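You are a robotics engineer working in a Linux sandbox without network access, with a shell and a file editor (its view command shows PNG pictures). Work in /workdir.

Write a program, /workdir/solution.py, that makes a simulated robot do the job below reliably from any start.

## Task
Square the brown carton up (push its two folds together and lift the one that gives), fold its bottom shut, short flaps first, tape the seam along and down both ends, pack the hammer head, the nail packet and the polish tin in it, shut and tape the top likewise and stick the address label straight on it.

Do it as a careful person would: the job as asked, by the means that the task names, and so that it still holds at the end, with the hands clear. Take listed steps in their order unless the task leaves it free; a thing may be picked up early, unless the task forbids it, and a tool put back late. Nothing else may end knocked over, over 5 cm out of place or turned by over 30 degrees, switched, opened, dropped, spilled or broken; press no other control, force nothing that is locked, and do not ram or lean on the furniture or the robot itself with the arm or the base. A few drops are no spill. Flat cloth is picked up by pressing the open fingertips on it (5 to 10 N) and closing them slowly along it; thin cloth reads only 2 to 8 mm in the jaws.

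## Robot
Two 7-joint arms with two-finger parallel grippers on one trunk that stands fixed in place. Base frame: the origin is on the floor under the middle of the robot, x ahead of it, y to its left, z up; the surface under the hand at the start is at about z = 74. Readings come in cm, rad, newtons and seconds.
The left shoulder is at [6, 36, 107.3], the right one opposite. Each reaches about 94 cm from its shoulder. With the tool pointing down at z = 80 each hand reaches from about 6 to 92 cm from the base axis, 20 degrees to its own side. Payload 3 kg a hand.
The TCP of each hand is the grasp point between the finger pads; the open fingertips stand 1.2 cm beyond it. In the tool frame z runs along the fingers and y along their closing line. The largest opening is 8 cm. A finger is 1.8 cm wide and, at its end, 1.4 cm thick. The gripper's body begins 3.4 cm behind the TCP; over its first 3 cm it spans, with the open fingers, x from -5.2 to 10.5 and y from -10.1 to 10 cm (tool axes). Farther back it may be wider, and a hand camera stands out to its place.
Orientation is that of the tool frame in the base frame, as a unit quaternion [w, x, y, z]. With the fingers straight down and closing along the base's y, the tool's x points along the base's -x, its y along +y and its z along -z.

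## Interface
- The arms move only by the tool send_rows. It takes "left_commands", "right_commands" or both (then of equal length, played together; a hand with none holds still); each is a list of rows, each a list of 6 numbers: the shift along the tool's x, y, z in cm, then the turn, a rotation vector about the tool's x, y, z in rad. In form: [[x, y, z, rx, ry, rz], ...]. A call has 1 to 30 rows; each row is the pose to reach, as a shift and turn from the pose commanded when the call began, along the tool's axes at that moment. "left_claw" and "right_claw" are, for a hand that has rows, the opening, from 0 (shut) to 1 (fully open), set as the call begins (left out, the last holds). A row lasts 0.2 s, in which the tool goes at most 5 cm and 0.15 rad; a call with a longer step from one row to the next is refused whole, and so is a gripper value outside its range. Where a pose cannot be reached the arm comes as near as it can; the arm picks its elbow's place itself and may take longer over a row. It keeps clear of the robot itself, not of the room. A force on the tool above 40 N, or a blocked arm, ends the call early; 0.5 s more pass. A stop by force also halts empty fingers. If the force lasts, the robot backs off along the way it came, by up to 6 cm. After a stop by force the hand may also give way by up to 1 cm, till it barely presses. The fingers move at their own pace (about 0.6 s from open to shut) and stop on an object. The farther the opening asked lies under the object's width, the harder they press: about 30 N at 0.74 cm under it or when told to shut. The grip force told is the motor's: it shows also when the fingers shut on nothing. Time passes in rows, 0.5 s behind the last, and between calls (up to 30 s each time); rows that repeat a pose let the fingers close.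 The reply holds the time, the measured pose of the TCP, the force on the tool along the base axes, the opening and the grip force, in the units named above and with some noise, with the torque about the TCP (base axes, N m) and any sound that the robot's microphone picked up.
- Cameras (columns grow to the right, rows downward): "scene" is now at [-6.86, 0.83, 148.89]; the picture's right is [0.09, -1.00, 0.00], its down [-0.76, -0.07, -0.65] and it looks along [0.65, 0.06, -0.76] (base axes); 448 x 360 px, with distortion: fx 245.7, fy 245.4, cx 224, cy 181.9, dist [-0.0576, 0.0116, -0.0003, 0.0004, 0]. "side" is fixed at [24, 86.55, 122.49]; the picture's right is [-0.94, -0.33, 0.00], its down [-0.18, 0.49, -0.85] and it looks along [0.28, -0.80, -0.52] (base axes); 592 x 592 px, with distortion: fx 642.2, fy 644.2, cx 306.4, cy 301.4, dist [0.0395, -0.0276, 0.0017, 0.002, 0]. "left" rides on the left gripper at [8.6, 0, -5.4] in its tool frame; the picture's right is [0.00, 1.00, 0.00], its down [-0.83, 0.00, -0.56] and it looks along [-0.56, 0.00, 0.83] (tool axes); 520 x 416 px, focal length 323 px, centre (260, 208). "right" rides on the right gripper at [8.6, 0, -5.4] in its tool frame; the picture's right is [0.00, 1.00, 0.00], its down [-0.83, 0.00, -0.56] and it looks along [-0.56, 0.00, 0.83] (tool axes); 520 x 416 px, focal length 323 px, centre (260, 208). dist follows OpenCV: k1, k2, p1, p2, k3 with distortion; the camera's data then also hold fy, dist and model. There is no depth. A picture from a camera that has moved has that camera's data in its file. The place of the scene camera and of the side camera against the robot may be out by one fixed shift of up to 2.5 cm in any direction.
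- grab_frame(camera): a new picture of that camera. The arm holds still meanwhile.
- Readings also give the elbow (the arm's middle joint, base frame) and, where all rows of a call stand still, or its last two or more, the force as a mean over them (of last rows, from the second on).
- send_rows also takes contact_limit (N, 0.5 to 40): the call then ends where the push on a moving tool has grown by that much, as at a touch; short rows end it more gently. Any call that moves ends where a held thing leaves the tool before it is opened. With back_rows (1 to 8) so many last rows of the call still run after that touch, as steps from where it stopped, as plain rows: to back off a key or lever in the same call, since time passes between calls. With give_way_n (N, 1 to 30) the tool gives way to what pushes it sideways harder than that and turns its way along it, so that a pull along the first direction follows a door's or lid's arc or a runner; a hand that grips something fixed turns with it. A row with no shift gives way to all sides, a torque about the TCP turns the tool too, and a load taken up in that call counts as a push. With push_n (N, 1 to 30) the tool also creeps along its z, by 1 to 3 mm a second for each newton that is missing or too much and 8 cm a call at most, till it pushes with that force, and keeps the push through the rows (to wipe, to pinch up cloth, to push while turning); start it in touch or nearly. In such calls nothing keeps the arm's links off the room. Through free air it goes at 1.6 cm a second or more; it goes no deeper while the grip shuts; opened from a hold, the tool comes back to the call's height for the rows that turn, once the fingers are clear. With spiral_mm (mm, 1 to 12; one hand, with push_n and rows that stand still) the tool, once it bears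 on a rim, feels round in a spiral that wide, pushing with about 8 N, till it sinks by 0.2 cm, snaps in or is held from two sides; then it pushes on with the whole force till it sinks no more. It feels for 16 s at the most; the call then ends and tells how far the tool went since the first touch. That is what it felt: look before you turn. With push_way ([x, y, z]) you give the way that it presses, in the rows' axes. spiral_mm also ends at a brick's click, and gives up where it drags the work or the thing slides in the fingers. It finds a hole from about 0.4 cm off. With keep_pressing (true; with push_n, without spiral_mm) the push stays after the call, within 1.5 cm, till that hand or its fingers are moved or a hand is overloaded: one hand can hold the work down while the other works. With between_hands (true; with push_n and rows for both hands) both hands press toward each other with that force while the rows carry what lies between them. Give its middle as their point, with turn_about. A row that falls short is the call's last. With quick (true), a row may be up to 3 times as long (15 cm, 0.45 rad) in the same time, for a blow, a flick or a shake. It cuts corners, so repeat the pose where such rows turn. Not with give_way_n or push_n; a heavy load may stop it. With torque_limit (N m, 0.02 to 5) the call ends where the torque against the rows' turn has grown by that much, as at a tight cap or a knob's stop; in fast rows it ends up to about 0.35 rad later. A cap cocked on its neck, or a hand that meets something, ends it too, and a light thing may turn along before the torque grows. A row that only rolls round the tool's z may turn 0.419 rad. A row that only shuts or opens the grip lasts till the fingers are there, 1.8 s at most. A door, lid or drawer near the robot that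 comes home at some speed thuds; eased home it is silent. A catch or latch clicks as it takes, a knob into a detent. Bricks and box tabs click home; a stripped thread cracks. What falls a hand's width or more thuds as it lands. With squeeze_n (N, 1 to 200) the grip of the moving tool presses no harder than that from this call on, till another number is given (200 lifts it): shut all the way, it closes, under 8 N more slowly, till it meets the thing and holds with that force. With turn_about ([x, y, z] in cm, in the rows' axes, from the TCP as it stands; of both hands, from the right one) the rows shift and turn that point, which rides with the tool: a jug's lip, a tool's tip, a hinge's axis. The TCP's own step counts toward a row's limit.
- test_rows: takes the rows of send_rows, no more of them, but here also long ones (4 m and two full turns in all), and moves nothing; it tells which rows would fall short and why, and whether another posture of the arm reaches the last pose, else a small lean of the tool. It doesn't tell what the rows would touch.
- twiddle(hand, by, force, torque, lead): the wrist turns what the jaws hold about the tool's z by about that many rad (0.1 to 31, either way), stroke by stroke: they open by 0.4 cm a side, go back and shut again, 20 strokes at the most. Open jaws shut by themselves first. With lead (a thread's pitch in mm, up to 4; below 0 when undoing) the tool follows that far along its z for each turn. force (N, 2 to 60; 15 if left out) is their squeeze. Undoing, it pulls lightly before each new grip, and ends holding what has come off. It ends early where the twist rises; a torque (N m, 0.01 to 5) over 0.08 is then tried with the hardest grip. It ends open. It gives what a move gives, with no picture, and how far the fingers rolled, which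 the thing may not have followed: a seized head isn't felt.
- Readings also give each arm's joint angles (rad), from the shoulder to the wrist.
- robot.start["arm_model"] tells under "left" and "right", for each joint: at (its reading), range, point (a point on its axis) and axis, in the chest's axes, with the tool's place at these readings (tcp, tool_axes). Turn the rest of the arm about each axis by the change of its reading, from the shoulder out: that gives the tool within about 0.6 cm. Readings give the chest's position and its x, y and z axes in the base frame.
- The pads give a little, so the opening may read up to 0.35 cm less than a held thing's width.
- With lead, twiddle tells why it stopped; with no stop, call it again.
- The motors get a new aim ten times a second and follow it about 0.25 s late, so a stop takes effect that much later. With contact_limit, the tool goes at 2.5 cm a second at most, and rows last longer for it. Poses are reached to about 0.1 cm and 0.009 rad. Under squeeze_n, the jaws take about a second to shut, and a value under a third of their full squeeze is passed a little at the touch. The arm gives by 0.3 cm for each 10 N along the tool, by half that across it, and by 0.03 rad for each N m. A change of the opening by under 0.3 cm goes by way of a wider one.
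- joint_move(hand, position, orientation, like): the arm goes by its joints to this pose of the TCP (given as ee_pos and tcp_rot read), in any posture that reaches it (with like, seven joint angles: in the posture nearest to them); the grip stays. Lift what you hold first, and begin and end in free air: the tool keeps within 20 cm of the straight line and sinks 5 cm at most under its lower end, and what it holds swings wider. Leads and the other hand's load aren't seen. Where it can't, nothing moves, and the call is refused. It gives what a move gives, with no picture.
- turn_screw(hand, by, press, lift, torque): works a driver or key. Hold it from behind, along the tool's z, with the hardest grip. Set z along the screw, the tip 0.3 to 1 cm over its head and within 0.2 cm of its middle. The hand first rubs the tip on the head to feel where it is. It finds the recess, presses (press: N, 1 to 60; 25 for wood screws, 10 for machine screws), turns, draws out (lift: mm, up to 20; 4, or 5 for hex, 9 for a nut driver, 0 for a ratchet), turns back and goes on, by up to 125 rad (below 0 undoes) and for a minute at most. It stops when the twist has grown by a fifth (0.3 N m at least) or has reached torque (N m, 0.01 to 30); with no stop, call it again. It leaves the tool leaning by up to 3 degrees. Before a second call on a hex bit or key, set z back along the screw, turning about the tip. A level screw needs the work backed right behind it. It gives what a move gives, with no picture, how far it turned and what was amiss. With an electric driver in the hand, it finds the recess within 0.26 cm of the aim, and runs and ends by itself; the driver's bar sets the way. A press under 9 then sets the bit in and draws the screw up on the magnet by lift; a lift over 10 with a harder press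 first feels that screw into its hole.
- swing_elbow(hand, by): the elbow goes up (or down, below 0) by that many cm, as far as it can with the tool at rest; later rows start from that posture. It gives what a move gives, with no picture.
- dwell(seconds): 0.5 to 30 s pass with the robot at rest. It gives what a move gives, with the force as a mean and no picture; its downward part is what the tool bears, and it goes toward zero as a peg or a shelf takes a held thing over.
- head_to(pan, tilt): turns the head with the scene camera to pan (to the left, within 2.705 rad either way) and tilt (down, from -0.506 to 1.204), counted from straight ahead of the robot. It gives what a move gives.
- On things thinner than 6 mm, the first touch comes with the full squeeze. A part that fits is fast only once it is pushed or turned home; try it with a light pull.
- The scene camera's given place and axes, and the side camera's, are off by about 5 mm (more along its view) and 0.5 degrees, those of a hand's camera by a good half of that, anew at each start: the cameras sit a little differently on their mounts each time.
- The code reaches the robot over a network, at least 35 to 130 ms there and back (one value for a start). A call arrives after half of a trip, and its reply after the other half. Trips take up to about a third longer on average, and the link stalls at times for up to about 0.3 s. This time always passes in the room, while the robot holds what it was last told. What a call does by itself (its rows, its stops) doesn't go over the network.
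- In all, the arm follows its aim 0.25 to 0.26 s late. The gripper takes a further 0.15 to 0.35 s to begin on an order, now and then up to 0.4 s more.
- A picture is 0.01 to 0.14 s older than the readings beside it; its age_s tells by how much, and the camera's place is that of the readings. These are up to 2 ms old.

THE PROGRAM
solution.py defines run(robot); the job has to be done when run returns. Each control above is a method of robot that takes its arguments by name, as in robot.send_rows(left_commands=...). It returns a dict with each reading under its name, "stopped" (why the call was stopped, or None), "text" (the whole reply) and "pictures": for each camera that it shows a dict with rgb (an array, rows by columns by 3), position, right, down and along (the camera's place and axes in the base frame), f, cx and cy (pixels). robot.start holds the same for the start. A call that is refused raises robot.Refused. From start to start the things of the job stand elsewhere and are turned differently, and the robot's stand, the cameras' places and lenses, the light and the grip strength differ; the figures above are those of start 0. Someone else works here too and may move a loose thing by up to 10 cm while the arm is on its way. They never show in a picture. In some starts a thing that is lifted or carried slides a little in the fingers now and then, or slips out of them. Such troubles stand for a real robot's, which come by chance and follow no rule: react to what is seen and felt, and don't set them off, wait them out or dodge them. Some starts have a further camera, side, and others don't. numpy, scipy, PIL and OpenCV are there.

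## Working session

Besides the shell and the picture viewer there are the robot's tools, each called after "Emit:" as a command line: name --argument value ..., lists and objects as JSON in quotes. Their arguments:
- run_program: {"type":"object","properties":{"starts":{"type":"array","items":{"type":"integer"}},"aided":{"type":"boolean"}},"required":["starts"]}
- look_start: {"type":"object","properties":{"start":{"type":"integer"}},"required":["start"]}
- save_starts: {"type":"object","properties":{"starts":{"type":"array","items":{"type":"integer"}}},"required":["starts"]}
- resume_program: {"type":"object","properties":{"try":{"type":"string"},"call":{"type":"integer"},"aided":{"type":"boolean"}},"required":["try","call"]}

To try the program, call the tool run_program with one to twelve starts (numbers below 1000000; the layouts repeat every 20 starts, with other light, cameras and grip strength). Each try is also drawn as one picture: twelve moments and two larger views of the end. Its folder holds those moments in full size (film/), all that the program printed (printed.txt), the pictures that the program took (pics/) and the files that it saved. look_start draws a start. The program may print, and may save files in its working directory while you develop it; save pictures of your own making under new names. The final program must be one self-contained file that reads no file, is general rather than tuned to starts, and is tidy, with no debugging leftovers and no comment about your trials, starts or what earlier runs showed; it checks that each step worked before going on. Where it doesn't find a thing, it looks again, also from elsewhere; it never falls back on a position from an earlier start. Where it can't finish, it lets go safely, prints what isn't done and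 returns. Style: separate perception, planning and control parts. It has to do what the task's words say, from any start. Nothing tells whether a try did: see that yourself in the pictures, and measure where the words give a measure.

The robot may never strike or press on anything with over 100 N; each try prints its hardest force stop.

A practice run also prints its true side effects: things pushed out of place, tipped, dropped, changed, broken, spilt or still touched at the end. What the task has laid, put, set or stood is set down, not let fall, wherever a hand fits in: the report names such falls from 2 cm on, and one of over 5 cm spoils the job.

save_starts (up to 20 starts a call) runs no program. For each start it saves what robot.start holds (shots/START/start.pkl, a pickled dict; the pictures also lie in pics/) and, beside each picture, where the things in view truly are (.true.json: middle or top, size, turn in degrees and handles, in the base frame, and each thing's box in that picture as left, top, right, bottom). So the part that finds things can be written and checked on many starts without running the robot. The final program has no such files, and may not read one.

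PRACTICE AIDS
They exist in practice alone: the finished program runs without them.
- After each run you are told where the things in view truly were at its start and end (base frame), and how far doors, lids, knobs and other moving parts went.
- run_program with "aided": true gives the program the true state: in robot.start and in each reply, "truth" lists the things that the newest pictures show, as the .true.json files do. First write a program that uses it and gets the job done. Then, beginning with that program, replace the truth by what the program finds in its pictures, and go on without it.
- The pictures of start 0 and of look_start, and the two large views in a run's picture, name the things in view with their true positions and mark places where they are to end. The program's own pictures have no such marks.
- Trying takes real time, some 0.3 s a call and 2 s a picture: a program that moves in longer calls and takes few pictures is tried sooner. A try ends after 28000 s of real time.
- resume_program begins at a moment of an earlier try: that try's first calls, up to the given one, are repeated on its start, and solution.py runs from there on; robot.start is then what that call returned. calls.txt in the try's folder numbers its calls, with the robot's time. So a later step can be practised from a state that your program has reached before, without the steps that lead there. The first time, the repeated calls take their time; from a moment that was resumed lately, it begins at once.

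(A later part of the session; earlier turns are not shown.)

```bash
cd /workdir; sed -n 1,380p src/f_job.py
```

```text
# ======================================================================================================
# The job
# ======================================================================================================

TRIES_PER_STEP = 6


def check(condition, complaint):
    if not condition:
        raise Trouble(complaint)


class Job:
    """The steps of the job, each of which looks first, acts and then checks its result."""

    def __init__(self, robot):
        self.hands = Hands(robot)
        self.first_views = [View.of(hand, picture) for hand, picture in robot.start['pictures'].items() if hand in SIDE]
        self.arms = {hand: Arm(robot.start['arm_model'][hand], vec(*robot.start['chest position'])) for hand in SIDE}
        self.cameras = self.table = self.site = self.carton = None
        self.expected = None    # the state that the carton is being brought into
        self.pinning = False    # whether the left hand is holding the flaps down
        self.places = {}        # the frame of each thing that lies on the table
        self.held = None        # the hand that carries something, that thing and the pose for putting it back
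        self.seat = Seat()
        self.cut = False        # whether the tape for the present seam has been laid and cut
        self.rests = {}         # where each thing lay that was taken up and is not back yet

    def steps(self):
        return [('find the things', self.survey),
                ('square the carton up', self.square_up),
                ('stand the carton on its top', self.stand_up),
                ('fold the short bottom flaps', self.fold_short_flaps),
                ('turn the seam into reach', self.spin),
                ('shut and tape the bottom', self.shut_and_tape),
                ('turn the carton upright', self.overturn),
                ('spread the long top flaps', self.splay),
                *[(f'pack the {item.name}', lambda item=item: self.pack(item)) for item in ITEMS],
                ('fold the short top flaps', self.fold_short_flaps),
                ('shut and tape the top', self.shut_and_tape),
                ('stick the label on', self.label)]

    # ---- looking

    @property
    def height(self):
        """The height at which the hands pass over the carton and the small things."""
        tops = [np.vstack(carton.bulk)[:, 2].max() for carton in (self.carton, self.expected) if carton]
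        return max([TABLE_HEIGHT + FEEDER_TOP] + tops) + HEADROOM

    @property
    def free_arms(self):
        return {hand: arm for hand, arm in self.arms.items() if hand == 'right' or not self.pinning}

    def view(self, hand):
        return self.cameras.develop(self.hands.view(hand))

    def parts(self, *leaving_out):
        """The parts of all that is on the table or will be put back on it, but for some things."""
        names = {thing.name for thing in leaving_out}
        parts = [part for thing, place in (*self.places.items(), *self.rests.items()) if thing.name not in names for part in place.place(thing.bulk)]
        return parts + (self.carton.bulk if self.carton and FLAT not in leaving_out else [])

    def obstacles(self, *leaving_out, also=()):
        return Obstacles([*self.parts(*leaving_out), *PEDESTALS, *also])

    def point_cameras(self, frame, poses):
        """Bring the hands that are free as near to their poses as they can get, each on its own side; returns those hands."""
        poses = {hand: pose for hand, pose in poses.items() if hand in self.free_arms}
        for hand, pose in poses.items():
            if SIDE[hand] * (self.hands.aim[hand][0] - frame.origin)[1] < -12:
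                self.hands.travel(self.height, frame, **{hand: pose})
        with contextlib.suppress(Short):
            self.hands.travel(self.height, frame, FULL_OPENING, hold=3, **poses)
        return list(poses)

    def photograph(self, viewpoints):
        middle = Frame(vec(0, 6, TABLE_HEIGHT))
        return [self.hands.view(hand) for numbers in viewpoints for hand in self.point_cameras(middle, survey_poses(*numbers))]

    def find(self, thing, views, reach=None):
        """Look for a thing in some views, within a reach of its last place or anywhere, and note where it is."""
        allowed = on_table(self.table) & (within(self.places[thing], reach) if reach else True)
        arguments = (views, TABLE_HEIGHT, self.parts(thing), allowed)
        if thing in FALLEN:
            _, found = find_dropped_gun([thing], *arguments[:3], self.table) or (None, None)
        else:
            found = (find_feeder(*arguments) if thing is FEEDER else find_flat(*arguments, self.places.get(FLAT)) if thing is FLAT
                     else find_thing(thing, *arguments))
        if found:
            self.places[thing] = found
        return found

    def find_again(self, thing, views):
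        """Look for a thing near its last place, and then all over the table."""
        found = self.find(thing, views, 14)
        for viewpoints in (SURVEY, SECOND_SURVEY):
            if not found:
                views = views + [self.cameras.develop(view) for view in self.photograph(viewpoints)]
                found = self.find(thing, views)
        check(found, f'the {thing.name} is not to be seen')
        return found

    def look_out(self):
        """Views from opposite corners of the site, by the hands that are free."""
        hands = self.point_cameras(lookout_frame(self.site), lookout_poses())
        for hand in hands:
            self.hands.unwind(hand)
        return [self.view(hand) for hand in hands]

    def look_at_carton(self, *alternatives):
        """Find the carton as it should be now, as it was, or in one of some other states; returns the views."""
        guesses, views = [guess for guess in (self.expected, self.carton, *alternatives) if guess], self.look_out()
        known = hand_parts(self.hands.pose('left'), self.hands.width('left')) if self.pinning else ()
        found = find_carton(views, guesses, known)
        if not found:
            views += [self.cameras.develop(view) for view in self.photograph(SURVEY)]
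            found = find_carton(views, guesses, known)
        check(found, 'the carton does not look as it should')
        self.carton, self.expected = found, None
        return views

    def sees_inside(self, item):
        """Look down into the carton for an item."""
        pose = self.carton.frame.pose(viewpoint((-3, 0, 33), 0, 20))
        self.make_way('left', pose)
        self.hands.travel(self.height, opening=FULL_OPENING, hold=3, left=pose)
        return coloured_area([self.view('left')], item.colour, self.carton.frame.moved(3.5 * EZ), LENGTH / 2 - 1, WIDTH / 2 - 1) > 9

    def survey(self):
        views, wanted = list(self.first_views), (LEAFLET, FEEDER, GUN, FLAT, TIN, PACKET, HAMMER)
        for viewpoints in (SURVEY, SECOND_SURVEY):
            views += self.photograph(viewpoints)
            self.cameras, self.places = Cameras(views, TABLE_HEIGHT), {}
            developed = [self.cameras.develop(view) for view in views]
            self.table = find_table(developed, TABLE_HEIGHT)
            missing = [thing.name for thing in wanted if not self.find(thing, developed)]
            if not missing:
                break
        check(not missing, 'not found: ' + ', '.join(missing))

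    def choose_site(self, work, yaws, movable):
        """Choose the best frame for some work: clear of what must stay put and, if that can be, of movable things and near
        the carton. Returns its room (1 is ample)."""
        near = self.carton.frame if self.carton else self.places[FLAT]
        loose = [Obstacles(self.places[thing].place(thing.bulk)) for thing in movable]

        def cost(frame):
            return 0.005 * frame.gap(near) + 0.1 * sum(thing.clearance(frame.to_base(work.low_space)) < 1.3 for thing in loose)

        self.site, room = work.best_frame(self.arms, Obstacles(self.parts(FLAT, *movable)), self.table, yaws, cost)
        return room

    # ---- handling loose things

    def make_way(self, hand, goal):
        """Park the other hand if it stands near the way to a goal."""
        other, = set(SIDE) - {hand}
        if not self.pinning and SIDE[hand] * (goal[0] - self.hands.aim[other][0])[1] < 33:
            aside = np.clip(SIDE[other] * goal[0][1] + 34, 54, 68)
            self.hands.travel(self.height, **{other: (vec(44, aside * SIDE[other], TABLE_HEIGHT + 35), upright())})

    def approach(self, thing, plan, height):
        """Bring a hand over a thing until it has seen it stay in place. plan() gives the hand, its pose and maybe more."""
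        for _ in range(4):
            planned = plan()
            check(planned, f'no hand gets at the {thing.name}')
            hand, pose, *more = planned
            before = self.places[thing]
            self.make_way(hand, pose)
            over = overlooking(thing, pose, height)
            self.hands.travel(self.height, opening=FULL_OPENING, hold=3, **{hand: over})
            now = self.find_again(thing, [self.view(hand)]).nearest_turn(before, min(thing.period, 180) if thing in ITEMS else 360)
            if before.gap(now) < 1.2 and abs(now.yaw - before.yaw) < 10 and np.allclose(self.hands.aim[hand][0], over[0], atol=1):
                return hand, now.pose(before.local_pose(pose)), *more
        raise Trouble(f'the {thing.name} does not stay in one place')

    def pick_up(self, thing, height):
        """Grasp a thing on the table, after dragging it to where a hand gets at it if need be; returns that hand."""
        def grasp():
            return plan_grasps(thing, [self.places[thing]], self.obstacles(thing), self.free_arms)[0]

        def plan():
            if not grasp():
                self.clear_away([item for item in ITEMS if item in self.places] if thing in ITEMS else [thing], self.site.origin[None], self.carton.bulk)
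            return grasp()

        hand, pose = self.approach(thing, plan, height)
        self.hands.go(hand, shifted(pose, 4.5 * EZ), opening=grasp_opening(thing))
        check(not self.hands.touch(hand, pose, 6, step=0.6), f'the fingers met something beside the {thing.name}')
        self.hands.grip(hand, 0)
        check(min(grasp_width(thing), thing.size[2]) - 0.6 < self.hands.width(hand) < grasp_width(thing) + 0.6, f'the {thing.name} is not in the fingers')
        self.held = hand, thing, self.rests.setdefault(thing, self.places[thing]).pose(self.places[thing].local_pose(pose))
        return hand

    def set_down(self, hand, pose):
        """Lower what a hand holds until it, or the hand, is borne, and let go."""
        self.hands.touch(hand, shifted(pose, -1.5 * EZ), 3)
        self.hands.grip(hand, self.hands.width(hand) + 1.0, 4)
        self.held = None
        self.hands.shift(hand, 14 * EZ)

    def put_back(self):
        hand, thing, pose = self.held
        self.hands.go(hand, shifted(pose, 18 * EZ), shifted(pose, 2.5 * EZ), hold=3)
        self.set_down(hand, pose)
        self.places[thing] = self.rests[thing]

    def drag(self, thing, plan):
        """Drag a thing under the fingertips; plan() gives the hand, its pose and the shift. Returns a view from above after it."""
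        hands, above = self.hands, 13 if thing in ITEMS else 15
        hand, pose, shift = self.approach(thing, plan, above)
        if thing is GUN:
            self.rests.setdefault(GUN, self.places[GUN])
        self.make_way(hand, shifted(pose, shift))
        hands.go(hand, shifted(pose, 1.5 * EZ), opening=DRAG_OPENING, hold=3)
        check(hands.bear_down(hand, 10), f'the fingers do not meet the {thing.name}')
        with contextlib.suppress(Trouble):     # the look that follows tells how far the thing came
            hands.shift(hand, shift, step=1.0, hold=2)
        self.places[thing] = Frame(self.places[thing].origin + (hands.aim[hand][0] - pose[0]) * (1, 1, 0), self.places[thing].yaw)
        hands.go(hand, shifted(hands.aim[hand], 3 * EZ), overlooking(thing, hands.aim[hand], above))
        hands.grip(hand, FULL_OPENING)
        return self.view(hand)

    def dragging(self, thing, *ignored):
        return Dragging(thing, self.places[thing], self.obstacles(thing, *ignored), self.free_arms)

    def clear_away(self, things, space, bulk):
        """Drag things out of a space (points), to where a hand can lift them beside some bulk. Returns whether any needed it."""
        def good(thing, places, spare, *ignored):
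            grasps = plan_grasps(thing, places, self.obstacles(FLAT, thing, *ignored, also=bulk), self.free_arms, spare)
            return [grasp and Obstacles(place.place(thing.bulk)).clearance(space) > 1 + 1.5 * spare for place, grasp in zip(places, grasps)]

        def plan(thing, *ignored):
            dragging = self.dragging(thing, *ignored)
            plans = (dragging.to_where(self.table, lambda places: good(thing, places, spare, *ignored)) for spare in (0.9, 0.3))
            return next(filter(None, plans), None)

        for drags in range(9):
            misplaced = [thing for thing in things if not good(thing, [self.places[thing]], 0)[0]]
            if not misplaced:
                return drags > 0
            thing = max(misplaced, key=lambda thing: self.places[thing].gap(self.site))
            if not plan(thing):
                others = [item for item in ITEMS if item in things and item is not thing]
                past_others = plan(thing, *others)
                check(past_others, f'there is no free place for the {thing.name}')
                body = self.places[thing].to_base(1.5 * cloud(thing.bulk))
                self.clear_away(others, np.vstack([space, *[body + share * past_others[2] for share in np.linspace(0, 1, 9)]]), bulk)
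            self.find_again(thing, [self.drag(thing, lambda: plan(thing))])
        raise Trouble('the things stay in the way')

    # ---- squaring up

    def lay_out(self):
        """Slide the flat carton to a site with room for opening it, after clearing the way there."""
        work, yaws = squaring_work(), (-15, -10, -5, 0)
        if self.choose_site(work, yaws, ITEMS) < 0.45:
            self.choose_site(work, yaws, (*ITEMS, GUN))
        for _ in range(5):
            flat = self.places[FLAT]
            turn = wrap(self.site.yaw - flat.yaw)
            in_place = flat.gap(self.site) < 0.9 and abs(turn) < 3
            goal = flat if in_place else Frame(self.site.origin, flat.yaw + np.clip(turn, -100, 100))
            way, swept = plan_slide(flat, goal, self.parts(FLAT, *ITEMS), self.parts(FLAT, LEAFLET, FEEDER, GUN), self.table)
            self.clear_away((*ITEMS, GUN), np.vstack([swept, self.site.to_base(work.low_space)]), [])
            if self.find_again(FLAT, self.look_out()).gap(flat) > 1.2:
                continue
            if in_place:
                return
            self.slide(self.places[FLAT], way)
            self.find_again(FLAT, self.look_out())
        raise Trouble('the flat carton did not follow the fingers')

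    def slide(self, flat, way):
        hands = self.hands
        hands.travel(self.height, flat, 2.5, **sliding_poses(way[-1].yaw - flat.yaw, 2.2))
        hands.push(8, left=[], right=[])
        for first in range(0, len(way), 20):
            grip, part = {hand: flat.local_pose(hands.aim[hand]) for hand in SIDE}, way[first:first + 20]
            hands.push(8, step=2.0, swing=0.1, hold=2, **together(*[held_at(frame, grip) for frame in part]))
            flat = self.places[FLAT] = part[-1]

    def break_open(self, flat):
        """Push the flat carton's folds together and lift the right one, which gives."""
        hands = self.hands
        hands.travel(self.height, flat, 4.8, **fold_grip(1.1, 0.8))
        hands.move(flat, step=0.4, **together(fold_grip(1.1), fold_grip(0.5)))
        hands.move(flat, step=0.15, hold=3, **together(fold_grip(-0.3)))
        check(2 < hands.load('left', 'right') < 24, 'the folds are not between the fingers')
        slack = (10 - hands.load('left', 'right')) * FOLD_GIVE
        hands.move(flat, step=0.15, **together(fold_grip(-0.3 - slack)))
        hands.shift('right', 1.2 * EZ, step=0.3)
        hands.move(flat, step=0.1, hold=5, **together(opening_poses(*OPENING[0, :-1], 1.22 + slack)))
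        hands.move(flat, step=0.15, **together(opening_poses(*OPENING[0])))
        self.expected = Carton(flat, (30,))
        hands.move(flat, hold=3, **opening_way(OPENING[:4]))
        check(1.5 < hands.load('left', 'right') < 15, 'the fold did not give')

    def square_up(self):
        """Open the carton and bend its walls past square, since they spring back."""
        hands = self.hands
        if self.carton:
            middle = self.site.to_local(self.carton.frame.origin)[1]
            flat, keys = self.carton.frame.moved(-middle * EY), reopening_keys(self.carton.bends[0], middle)
            hands.travel(self.height, flat, 4.8, **opening_poses(*keys[0, :-1], -1.5))
            hands.move(flat, step=0.3, **together(opening_poses(*keys[0])))
        else:
            self.lay_out()
            flat, keys = self.places[FLAT], OPENING[3:]
            self.break_open(flat)
            del self.places[FLAT]
        self.expected = Carton(flat.moved(LYING_PLACE), (84,))
        hands.move(flat, hold=3, **opening_way(keys))
        hands.wait(25)
        hands.move(flat, hold=3, **opening_way(EASING))
        hands.move(step=0.6, **{hand: [shifted(hands.aim[hand], flat.axes @ by)] for hand, by in (('left', (0, 5, 3)), ('right', (0, -6, 0)))})
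        self.look_at_carton()
        check(72 < self.carton.bends[0] < 105, 'the carton is not square')

    def turn_over(self, grip, middle, result, end, heights, opening):
        """Squeeze the carton at the height of its middle, turn it as grip says at some heights, and set it down in an end frame."""
        hands, squeeze = self.hands, -0.5
        start, end = self.carton.frame.moved(middle * EZ), end.moved(result.stance.middle * EZ)
        hands.travel(self.height, start, opening, **grip(0, 1.8))
        hands.move(start, step=0.3, hold=3, **together(grip(0, squeeze)))
        check(6 < hands.load('left', 'right') < 25, 'the carton is not between the hands')
        self.expected, frames = result, [start.toward(end, share) for share in np.linspace(0, 1, len(heights))]
        hands.move(step=1.5, swing=0.1, hold=2, **together(*[
            held_at(Frame(vec(*frame.origin[:2], TABLE_HEIGHT + height), frame.yaw), grip(share, squeeze))
            for frame, share, height in zip(frames, np.linspace(0, 1, len(heights)), heights)]))
        hands.move(end.moved(EZ), step=1.5, **together(grip(1, squeeze)))
        hands.move(end, step=0.4, hold=2, **together(grip(1, squeeze)))
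        hands.move(end, step=0.6, **together(grip(1, 1.0), held_at(Frame(5 * EZ), grip(1, 2.5))))
        self.look_at_carton()

    def stand_up(self):
        if self.carton.stance is None:
            shares, end = np.linspace(0, 1, 10), self.site.moved(STANDING_PLACE)
            self.turn_over(standing_grip, FLANK, Carton(end.moved(turn=-90), OPEN, BOTTOM_UP), end,
                           FLANK + 1 + 4.3 * shares + 3 * sin(180 * shares), 4.4)
        check(self.carton.stance is BOTTOM_UP, 'the carton does not stand')

    def overturn(self):
        self.look_at_carton()
        if self.carton.stance is BOTTOM_UP:
            self.turn_over(overturning_grip, BOTTOM_UP.middle, Carton(self.site, OPEN, UPRIGHT), self.site.moved(0.1 * EZ),
                           17.5 - 2.5 * np.linspace(0, 1, 21) ** 3, FULL_OPENING)
        check(self.carton.stance is UPRIGHT, 'the carton is not upright')

    # ---- folding

    def sweep(self, poses, *keys, **options):
        """Move through poses(angle, reach) for some (angle, reach) keys."""
        return self.hands.move(self.carton.frame, step=1.0, hold=2, **options, **together(*[poses(*key) for key in keys]))

    def fold_short_flaps(self):
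        """Bend the short flaps far past level and hold them, so that they stay level when let go."""
        def poses(angle, reach):
            return short_flap_poses(self.carton.stance, angle, reach)

        self.expected = replace(self.carton, bends=self.carton.bends[:2] + (88,))
        self.hands.travel(self.height, self.carton.frame, FULL_OPENING, **poses(-15, 5.5))
        self.sweep(poses, (0, 5), (30, 4.5), (60, 4), (90, 3.3), (110, 3.2), (128, 3.2))
        for angle in range(136, 169, 8):
            self.sweep(poses, (angle, 3.2))
            if self.hands.load('left', 'right') > 12:
                break
        self.hands.wait(15)
        self.sweep(poses, (110, 3), (70, 3), (30, 5))
        self.hands.move(**{hand: [shifted(self.hands.aim[hand], by) for by in ((0, 0, 5), (0, 10 * side, 8))] for hand, side in SIDE.items()})
        self.look_at_carton()
        check(self.carton.bends[2] > 65, 'the short flaps did not stay folded')

    def spin(self):
        """Turn the carton on the table by one of its long flaps."""
        work = seam_work()
        self.choose_site(work, (-5, 0, 5, 10, 15), ITEMS)
```

```bash
cd /workdir; sed -n 381,760p src/f_job.py
```

```text
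        hands, start, end = self.hands, self.carton.frame, self.site.moved(*FOLDING_DRIFT)
        swept = [start.toward(end, share).to_base(cloud([box((-END, END), (-FLANK, FLANK), (1,))])) for share in np.linspace(0, 1, 9)]
        if self.clear_away(ITEMS, np.vstack([*swept, end.to_base(work.low_space)]), Carton(end, SPREAD, UPRIGHT).bulk):
            self.look_at_carton()
            start = self.carton.frame
        self.make_way('left', start.pose(flap_pinch(10)))
        hands.travel(self.height, start, 4, left=flap_pinch(10))
        check(not hands.touch('left', flap_pinch(5.1), 4, start), 'the fingers met the flap')
        hands.grip('left', 0)
        check(0.1 < hands.width('left') < 1, 'the flap is not in the fingers')
        self.expected = replace(self.carton, frame=end)
        hands.go('left', *[start.toward(end, share).pose(flap_pinch(5.1)) for share in np.linspace(0, 1, 9)], swing=0.08, hold=2)
        hands.grip('left', 3.2, 4)
        self.look_at_carton()
        check(abs(self.carton.frame.yaw - end.yaw) < 10 and self.carton.frame.gap(end) < 3, 'the carton did not turn with its flap')

    def splay(self):
        """Bend the long flaps outward until they stay level, so that a hand can reach deep into the carton."""
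        self.expected = replace(self.carton, bends=SPREAD)
        self.hands.travel(self.height, self.carton.frame, 4, **splaying_poses(10, 9))
        self.sweep(splaying_poses, (10, 6), (-10, 5.5), (-30, 5), *[(angle, 4.2) for angle in range(-50, -156, -15)])
        self.hands.wait(10)
        self.sweep(splaying_poses, *[(angle, 4.5) for angle in range(-140, -49, 15)], (-40, 9))
        self.look_at_carton()
        check(max(self.carton.bends[:2]) < -70, 'the long flaps did not stay spread')

    def fold_long_flaps(self, *which):
        """Raise the long flaps on the sides of some hands if they are spread, fold them and hold them down."""
        def raising(*key):
            return {hand: raising_poses(*key)[hand] for hand in which}

        def folding(*key):
            return {hand: long_flap_poses(self.carton.stance, *key)[hand] for hand in which}

        bends = dict(zip(SIDE, self.carton.bends))
        self.expected = replace(self.carton, bends=(*{**bends, **dict.fromkeys(which, AJAR[0])}.values(), AJAR[2]))
        start = min(bends[hand] for hand in which)
        if start < -50:
            self.hands.travel(self.height, self.carton.frame, 4, **raising(SPREAD[0], 8))
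            self.sweep(raising, *[(angle, np.interp(angle, (-75, -40), (6.4, 5.5))) for angle in np.linspace(SPREAD[0], 8, 9)])
            self.hands.wait(5)
            self.sweep(raising, (-15, 5.5), (-35, 5.5), (-45, 8.5))
        start = np.clip(start, -20, 0) - 22
        self.hands.travel(self.height, self.carton.frame, 1.0, **folding(start, 9))
        self.sweep(folding, (start, 5.5))
        jammed = self.sweep(folding, (-10, 5.5), (15, 5), (30, 5), (45, 5), (60, 5), (75, 4.6), limits={'contact_limit': 16})
        check(not jammed, 'the long flaps catch on the short ones')
        self.sweep(folding, (85, 4.2), (93, 4))
        self.hands.wait(10)
        self.carton, self.expected = self.expected, None

    def shut_long_flaps(self):
        """Fold both long flaps, and end with the left hand pressing on both, astride the seam."""
        hands, frame, stance = self.hands, self.carton.frame, self.carton.stance

        def straddle(*key):
            return {'left': straddling_pose(stance, *key)}

        if self.carton.bends[0] < -50:
            # The contents keep the short flaps from being creased enough to stay level, so one hand holds them down.
            hands.travel(self.height, frame, FULL_OPENING, left=holding_pose(3))
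            hands.go('left', holding_pose(-0.7), frame=frame, step=0.8)
            self.fold_long_flaps('right')
            hands.push(12, keep=True, right=[])
            hands.shift('left', (0, 1, 3), (0, 9, 10), frame=frame)
            self.fold_long_flaps('left')
        else:
            self.fold_long_flaps('left', 'right')
            hands.push(12, keep=True, right=[])
        hands.go('left', *[long_flap_poses(stance, *key)['left'] for key in ((60, 5), (30, 5), (0, 6), (-10, 8))], frame=frame, step=1.0)
        hands.travel(frame.origin[2] + stance.top + 10, frame, STRADDLE_OPENING, **straddle(-10, 8))
        self.sweep(straddle, (-5, 6), (20, 5.2), (40, 5), (60, 4.5), (75, 4.2), (88, 3.8))
        self.pin()
        check(abs(frame.to_local(hands.pose('left')[0])[2] - straddle(90, 3.8)['left'][0][2]) < 0.7, 'the long flaps do not lie flat')
        hands.shift('right', (1, -1, 3), (3, -8, 8), frame=frame)
        self.carton = replace(self.carton, bends=SHUT)

    def pin(self):
        self.hands.push(17, keep=True, left=[])
        self.pinning = True

    # ---- taping

    def roller(self):
        """The (x, z, tilt) at which the right hand means the gun's roller to be, in the carton's frame."""
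        return self.seat.roller(self.carton.frame.local_pose(self.hands.aim['right']))

    def roll(self, *keys, force=None, **options):
        """Take the roller through (x, z, tilt) keys, pressing down if a force is given."""
        poses, frame = [self.seat.pose(*key) for key in keys], self.carton.frame
        if force:
            return self.hands.push(force, frame=frame, **{'step': 0.5, 'hold': 3, **options}, right=poses)
        return self.hands.go('right', *poses, frame=frame, **{'step': 0.4, 'swing': 0.05, 'hold': 4, **options})

    def twist_gun(self, twist, key):
        """Take the roller to a key, with the hand turned on past the gun. A gun that hangs slides out a little as it is twisted."""
        self.seat = Seat(self.seat.slid + SLIDE * abs(twist - self.seat.twist) * cos(key[2]) ** 2, twist)
        self.roll(key)

    def drag_on_roller(self):
        return self.carton.frame.axes[:, 0] @ self.hands.force('right')

    def roll_along_wall(self, end, tilt, *heights):
        """Feel for the far (1) or the near (-1) wall and press the roller along it through some heights; returns the wall's x.

        The wall pries the handle open in a weak grip. The hand then turns on, which wedges the handle between the pads.
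        """
        def moment():
            return 100 * self.carton.frame.axes[:, 1] @ self.hands.torque('right')

        unloaded = moment()
        met = self.hands.touch('right', self.seat.pose(self.roller()[0] - 3.2 * end, heights[0], tilt), 2.5, self.carton.frame, 0.25)
        check(met, 'the roller does not meet the wall')
        touching, depth, twist = self.roller()[0], TAPE_PRESSURE * roller_give(tilt), 0.0
        for z in heights:
            for _ in range(6):
                self.twist_gun(end * twist, (touching - end * depth, z, tilt))
                pressure = end * np.average([self.drag_on_roller(), (moment() - unloaded) / self.seat.lever(tilt)[2]], weights=(1, 2))
                missing = TAPE_PRESSURE - pressure
                if -1.5 < missing < 0.6 or missing > 0 and twist == MOST_TWIST:
                    break
                if missing > 0 and depth == MOST_GIVE:
                    twist = min(twist + 5 * missing, MOST_TWIST)
                else:
                    depth = min(depth + missing * roller_give(tilt), MOST_GIVE)
            check(3.5 < pressure < 9, 'the roller does not bear on the wall')
        return touching - end * ROLLER_RADIUS

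    def tape_far_end(self):
        """Roll up the far wall and over its edge; returns the edge's x."""
        top, low = self.carton.stance.top, leg_end(self.carton.stance)
        self.roll(*taping_keys(self.carton.stance)[:3], step=4, swing=0.12)
        edge = self.roll_along_wall(1, FAR_TILT, *np.linspace(low, top - 0.6, 4))
        if self.seat.twist:
            self.twist_gun(0, self.roller())
        self.roll((self.roller()[0], top + 0.5, TOP_TILT), (edge + 0.1, top + 1.3, TOP_TILT), (edge, top + 1.8, TOP_TILT))
        for inward in (0.5, 1.0, 1.6):
            self.roll((self.roller()[0], top + 2, TOP_TILT), (edge - inward, top + 2, TOP_TILT), (edge - inward, top + 1.5, TOP_TILT), hold=1)
            self.roll((edge - inward, top + 1.5, TOP_TILT), force=7, hold=6)
            if self.drag_on_roller() < 1.8:
                return edge
        raise Trouble('the roller does not get over the far edge')

    def roll_on_top(self, x, tilt):
        """Roll along the seam; returns how much higher than it should the hand is there."""
        self.roll((x, self.roller()[1], tilt), force=7)
        surplus = self.roller()[1] + 0.2 - ROLLER_RADIUS - self.carton.stance.top
        check(abs(self.drag_on_roller()) < 3.5 and abs(surplus) < 2, 'the roller does not run on the seam')
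        return surplus

    def tape_seam(self, edge):
        """Roll to the near edge. On the way the lid tells how far the gun has slid, and the left hand moves aside."""
        self.roll_on_top(7.5, TOP_TILT)
        self.seat = Seat(self.seat.slid + self.roll_on_top(5, TOP_TILT))
        if self.carton.frame.to_local(self.hands.aim['left'][0])[1] < 3:
            self.hands.go('left', *steadying_way(self.carton.stance), frame=self.carton.frame, step=2)
            self.pin()
        self.roll_on_top(-3, -20)
        self.roll_on_top(edge + 1.2, EDGE_TILT)

    def tape_near_end(self, edge):
        """Roll off the near edge and down the wall, and tip the gun up until its blade cuts the tape."""
        top, low = self.carton.stance.top, leg_end(self.carton.stance)
        level, clear = self.roller()[1], edge - ROLLER_RADIUS - 0.8
        self.roll((edge - 0.6, level, EDGE_TILT), (clear, level, EDGE_TILT - 8), (clear, top - 1.4, NEAR_TILT))
        wall = self.roll_along_wall(-1, NEAR_TILT, top - 1.4, top - 0.7, low + 2, low + 0.3) + 0.4
        self.roll((self.roller()[0], low + 1, -55))
        for tilt in (-45, -41, -39, -37, -35, -34, -33, -32):
            self.roll(cutting_key(wall, low + 1, tilt), step=0.5, hold=2)
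            if self.hands.heard('snap'):
                break
            wall += 0.1 * (3.5 + self.drag_on_roller())
        check(self.hands.heard('snap'), 'the tape was not cut')
        self.roll(*taping_keys(self.carton.stance)[-3:], step=3, swing=0.12, hold=1)
        self.seat = Seat()

    def take_gun(self):
        """Pick up the gun wherever it lies, and hold it up near its own place."""
        self.pick_up(GUN, 17)
        (x, y, _), axes = self.held[2]
        height = TABLE_HEIGHT + self.carton.stance.top + 13
        self.hands.travel(height, hold=3, right=(vec(min(x, 62), y, height), axes))

    def run_gun(self):
        self.look_at_carton()
        self.take_gun()
        self.hands.raise_elbow('right')
        if self.hands.load('left') < 12:
            self.pin()
        near_edge = self.tape_far_end() - 2 * END
        self.tape_seam(near_edge)
        self.tape_near_end(near_edge)

    def return_gun(self):
        def is_back():
            return home.gap(self.places[GUN]) < 3 and abs(wrap(self.places[GUN].yaw - home.yaw)) < 15

        home = self.rests[GUN]
        if not self.held and not is_back():
            self.take_gun()
        if self.held:
            self.put_back()
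            self.hands.go('right', overlooking(GUN, home.pose(GUN_GRIP), 17), opening=FULL_OPENING, hold=4)
            check(self.find(GUN, [self.view('right')], 14) and is_back(), 'the tape gun is not back in its place')
        del self.rests[GUN]

    def look_for_gun(self):
        """Find the gun anywhere on the table; returns the posture in which it lies."""
        views = []
        for viewpoints in (SURVEY, SECOND_SURVEY):
            views += [self.cameras.develop(view) for view in self.photograph(viewpoints)]
            posture, frame = find_dropped_gun((GUN, *FALLEN), views, TABLE_HEIGHT, self.parts(GUN), self.table) or (None, None)
            if posture:
                self.places = {thing: place for thing, place in self.places.items() if thing.name != GUN.name} | {posture: frame}
                self.rests.pop(FLIPPED, None)
                return posture
        raise Trouble('the tape gun is not to be seen')

    def turn_gun_over(self):
        """Lift the flipped gun by the end of its handle until it hangs, and lay it down the other way up."""
        hands, way = self.hands, laying_way()
        frame = plan_laying(self.rests[GUN], self.obstacles(GUN), self.table, self.arms)
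        check(frame, 'there is no free place for the tape gun')
        self.make_way('right', (frame.origin,))
        self.pick_up(FLIPPED, 17)
        hands.shift('right', 28 * EZ, step=1.5)
        hands.travel(self.height + 22, frame, hold=3, right=shifted(way[0], 4 * EZ))
        hands.go('right', *way[:-1], frame=frame, step=1.2, swing=0.06)
        self.set_down('right', frame.pose(way[-1]))

    def right_gun(self):
        """Bring the gun back onto its plate if it has fallen."""
        for _ in range(5):
            posture = self.look_for_gun()
            if posture is GUN:
                return
            if posture is FLIPPED:
                self.turn_gun_over()
            else:
                self.drag(posture, lambda: self.dragging(posture).to_topple(self.table))
        raise Trouble('the tape gun does not come to lie on its plate')

    def shut_and_tape(self):
        if not self.cut:
            self.shut_long_flaps()
            self.run_gun()
            self.cut = True
        self.return_gun()
        if self.pinning:
            self.hands.shift('left', (0, 2, 4), frame=self.carton.frame)
        self.pinning = self.cut = False
        views = self.look_at_carton()
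        ends = {SIDE[hand]: self.view(hand) for hand in self.point_cameras(self.carton.frame, end_viewpoints(self.carton.stance))}
        shares = [taped_share([view], self.carton, end) for end, view in ends.items()] + [taped_share([*views, *ends.values()], self.carton, 0)]
        self.note('tape', np.round(shares, 2).tolist())
        check(min(shares) > 0.8, 'the tape does not run along the seam and down both ends')

    def note(self, *what):
        pass

    # ---- packing

    def bring(self, item):
        """Carry an item into the carton and set it down there."""
        hands, frame = self.hands, self.carton.frame
        hand = self.pick_up(item, 13)
        x, y, yaw = PACKING[item]
        aside = frame.to_local(hands.aim[hand][0])[1]
        height = CARRY_HEIGHT if abs(aside) > 15 else CARRY_HEIGHT + 7
        hands.travel(TABLE_HEIGHT + height, frame, **{hand: (vec(x, np.sign(aside) * 16, height), upright(yaw))})
        hands.go(hand, *[(vec(x, y, z), upright(yaw)) for z in (height, UPRIGHT.top - 1)], frame=frame, step=3, hold=3)
        check(hands.width(hand) > 2, f'the {item.name} slipped out')
        self.set_down(hand, frame.pose((vec(x, y, UPRIGHT.top - 3), upright(yaw))))

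    def pack(self, item):
        if not (item in self.rests and self.sees_inside(item)):
            self.bring(item)
            check(self.sees_inside(item), f'the {item.name} is not in the carton')
        self.look_at_carton()
        del self.places[item], self.rests[item]

    # ---- labelling

    def label(self):
        hands = self.hands
        hand, _ = self.approach(FEEDER, lambda: ('left', self.places[FEEDER].pose((vec(-4, 0, FEEDER_TOP), upright()))), 11)
        feeder, frame = self.places[FEEDER], self.carton.frame
        around, held = label_scoop()
        hands.travel(TABLE_HEIGHT + 20, feeder, 2.2, left=shifted(around, (-3.5, 0, 0)))
        hands.go('left', around, frame=feeder, step=0.8, hold=2)
        hands.go('left', around, held, frame=feeder, step=0.35, hold=4, opening=0)
        hands.shift('left', (0.3, 0, 2), (1.5, 0, 5), (2, 0, 10), frame=feeder, step=0.5, hold=2)
        hands.travel(TABLE_HEIGHT + 22, frame, left=label_laying_pose(5.9, 8))
        hands.go('left', *[label_laying_pose(*key) for key in ((6.3, 5.8), (7.2, 4.5), (7.8, 3.5))], frame=frame, step=0.4, hold=2)
        check(coloured_area([self.view('left')], LABEL.colour, frame.moved(LABEL_PLACE + 3 * EX), 2, 3) > 5, 'the label is not in the fingers')
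        hands.travel(self.height, frame, DRAG_OPENING, right=shifted(label_pinning_pose(5), (0, -2, 0)))
        hands.go('right', label_pinning_pose(0.8), frame=frame, step=1.5)
        hands.push(6, keep=True, right=[])
        hands.grip('left', 1.6, 4)
        hands.shift('left', (-1, 0.5, 0), (-2.5, 1.5, 0), (-4, 4, 1), frame=frame, step=0.4)
        hands.shift('right', 4 * EZ, step=1.5)
        hands.travel(self.height, lookout_frame(self.site), FULL_OPENING, left=lookout_poses()['left'])
        for x in (3.3, 1.1, -1.1, -3.3):
            hands.travel(frame.origin[2] + UPRIGHT.top + 5, frame, 1.6, right=tip_at(LABEL_PLACE + vec(x, 0, 0.6), upright()))
            hands.push(6, right=[])
        views = self.look_at_carton()
        frame = self.carton.frame
        label = find_thing(LABEL, views, frame.origin[2] + UPRIGHT.top, (), within(frame, 11))
        check(label, 'the label is not on the carton')
        self.note('label', frame.to_local(label.origin), wrap(label.yaw - frame.yaw, 180))
        check(abs(wrap(label.yaw - frame.yaw, 180)) < 5, 'the label is not straight')

    # ---- trying again

    def persist(self, name, step):
        """Try a step some times, with a recovery before each new try."""
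        for tried in range(TRIES_PER_STEP):
            try:
                if tried:
                    self.recover()
                return step()
            except Trouble as trouble:
                print(f'Trying to {name}: {trouble}.')
        raise Trouble(f'all tries to {name} failed')

    def free_hand(self):
        """Put back what a hand still carries."""
        if self.held and self.hands.width(self.held[0]) > 1:
            hand = self.held[0]
            if self.seat.twist:
                self.twist_gun(0, self.roller())
            x, _, z = self.hands.aim[hand][0] - self.site.origin * EX
            away = np.clip(x / 6, -2, 2)
            self.hands.shift(hand, (away, 0, 1), (away, 0, max(self.height + 13 - z, 9)), step=2)
            self.put_back()
        self.held, self.seat = None, Seat()

    def let_go(self):
        """Put back what a hand still carries and draw both hands out of the work."""
        self.free_hand()
        self.pinning = False
        with contextlib.suppress(Short):
            self.hands.move(step=1.0, **{hand: [shifted(pose, -4 * pose[1][:, 2])] for hand, pose in self.hands.aim.items()})

    def recover(self):
        """Let go, and see what state the carton is in."""
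        self.let_go()
        last = self.carton or self.expected
        if last:
            states = LYING_STATES if not last.stance else (AJAR,) if last.bends == SHUT and not self.cut else ()
            self.look_at_carton(*[replace(last, bends=bends) for bends in states])
            if not self.carton.stance and self.carton.bends[0] < 12:
                self.places[FLAT], self.carton = self.carton.frame, None
        if GUN in self.rests:
            self.right_gun()


def run(robot):
    job = Job(robot)
    steps = job.steps()
    try:
        while steps:
            job.persist(*steps[0])
            del steps[0]
    except Trouble:
        print('Not done: ' + '; '.join(name for name, _ in steps) + '.')
        with contextlib.suppress(Trouble):
            job.let_go()
```

```bash
cd /workdir; cat build.py; cat tmp/lg.sh; cat tmp/pk.py; cat tmp/lib.py; python build.py dev drops=2 last=1 tries=1; python -c "import solution"
```

```text
"""python build.py final | dev [tries=N] [last=K] [from=RUN:STEP]"""
import sys, glob, pickle
src = ''.join(open(f).read() for f in sorted(glob.glob('/workdir/src/[a-f]_*.py')))
if sys.argv[1] == 'dev':
    o = dict(a.split('=') for a in sys.argv[2:]); R = None
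    if 'from' in o:
        run, step = o['from'].split(':'); R = pickle.load(open(glob.glob('/workdir/runs/%s*' % run)[0] + '/states.pkl', 'rb'))[int(step)]
        print('resume', glob.glob('/workdir/runs/%s*' % run)[0].split('/')[-1], 'call', R['call'])
    src += '\nARM_MODEL = %r\n' % pickle.load(open('/workdir/shots/0/start.pkl', 'rb'))['arm_model']
    src += open('/workdir/src/dev.py').read() + '\nDROPS, JOINTS, TRIES, LAST, RESUME, FILM = %s, %s, %s, %s, %r, %r\n' % (o.get('drops', 0), o.get('joints', 0), o.get('tries', 1), o.get('last', 99), R, (o.get('film', '').split(','), int(o.get('rows', 8)), o.get('cam', 'scene')))
open('/workdir/solution.py', 'w').write(src); compile(src, 'solution.py', 'exec')
#!/bin/bash
# lg.sh RUN_start from-step [to-step]
awk -v a="$2" -v b="${3:-99}" '/^== /{f=($2>=a && $2<=b)} f' /workdir/runs/$1/log.txt | grep -v ' picture ' | sed -E "s/stopped in row [0-9]+ \(([a-z])[a-z]+ hand\): the force on the tool changed[^[]*(\[[^]]*\])?/TOUCH/; s/the force on the tool passed its limit/FORCE/; s/ \(the readings are from after.*//; s/ send / /; s/  +/ /g; s/heard: //" | cut -c1-${W:-170}
import pickle,glob,cv2,numpy as np,sys,json,os
def load(f):
    d=json.load(open(f[:-4]+'.json')); d={k:np.array(v) if isinstance(v,list) else v for k,v in d.items()}; d['rgb']=cv2.imread(f)[...,::-1].copy(); d['name']=f; d['cam']=f[:-4].split('_')[-1]; return d
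def pics(run):
    """hand-camera pictures of a run in order; with stage/truth when the harness saved them"""
    r=glob.glob('/workdir/runs/%s*'%run)[0]
    P=[load(f) for f in sorted(glob.glob(r+'/pics/*.png'),key=lambda f:(int(f.split('/')[-1].split('_')[0]),f)) if 'left' in f or 'right' in f]
    if os.path.exists(r+'/shots.pkl'):
        M=pickle.load(open(r+'/shots.pkl','rb'))
        for p,m in zip(P[::-1],M[::-1]): p.update(m)
    return P
def mont(ims,cols,sc=1,names=None,out='/workdir/tmp/m.png'):
    h=max(i.shape[0] for i in ims); w=max(i.shape[1] for i in ims); T=[]
    for k,i in enumerate(ims):
        t=np.zeros((h,w,3),np.uint8); t[:i.shape[0],:i.shape[1]]=i[...,::-1] if i.ndim==3 else i[...,None]
        t=cv2.resize(t,None,fx=sc,fy=sc,interpolation=cv2.INTER_CUBIC if sc>1 else cv2.INTER_AREA)
        if names: cv2.putText(t,names[k],(3,14),0,0.45,(0,255,255),1)
        T.append(t)
    while len(T)%cols: T.append(T[0]*0)
    cv2.imwrite(out,np.vstack([np.hstack(T[i:i+cols]) for i in range(0,len(T),cols)]))
def show(P,cols,sc): mont([p['rgb'] for p in P],cols,sc,['%s %s %s'%(p['name'].split('/')[-3][:3],p.get('call',p['name'].split('/')[-1][:-4]),p.get('stage','')) for p in P])
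import sys,time,pickle,glob,os; sys.path.insert(0,'/workdir/tmp')
from pk import *
from truth import truth
exec(''.join(open(f).read() for f in sorted(glob.glob('/workdir/src/[a-f]_*.py'))))
np.set_printoptions(precision=2,suppress=True,linewidth=200)
def prep(P,n=8):
    V=[View.of(p['cam'],p) for p in P]; C=Cameras(V[:n],74.0); return [C.develop(v) for v in V]
def draw(v,parts,im=None,col=(0,255,0)):
    im=v.rgb.copy() if im is None else im
    c,_=cv2.findContours(silhouette(v,parts),cv2.RETR_LIST,cv2.CHAIN_APPROX_NONE); cv2.drawContours(im,c,-1,col,1); return im
def fs(f): return 'None' if f is None else '(%.1f,%.1f,%.1f)'%(*f.origin[:2],f.yaw)
_d=open('/workdir/src/dev.py').read(); exec(_d[_d.index('THINGS ='):_d.index('def fs')]); exec(_d[_d.index('def unpack_state'):_d.index('class DevHands')])
class _J: pass
def state_of(p):
    j=_J(); unpack_state(j,p['state']); return j
def views_of(run,*calls):
    P=[p for p in pics(run) if p.get('call') in calls]; j=state_of(P[0]); return j,[j.cameras.develop(View.of(p['cam'],p)) for p in P],P
```

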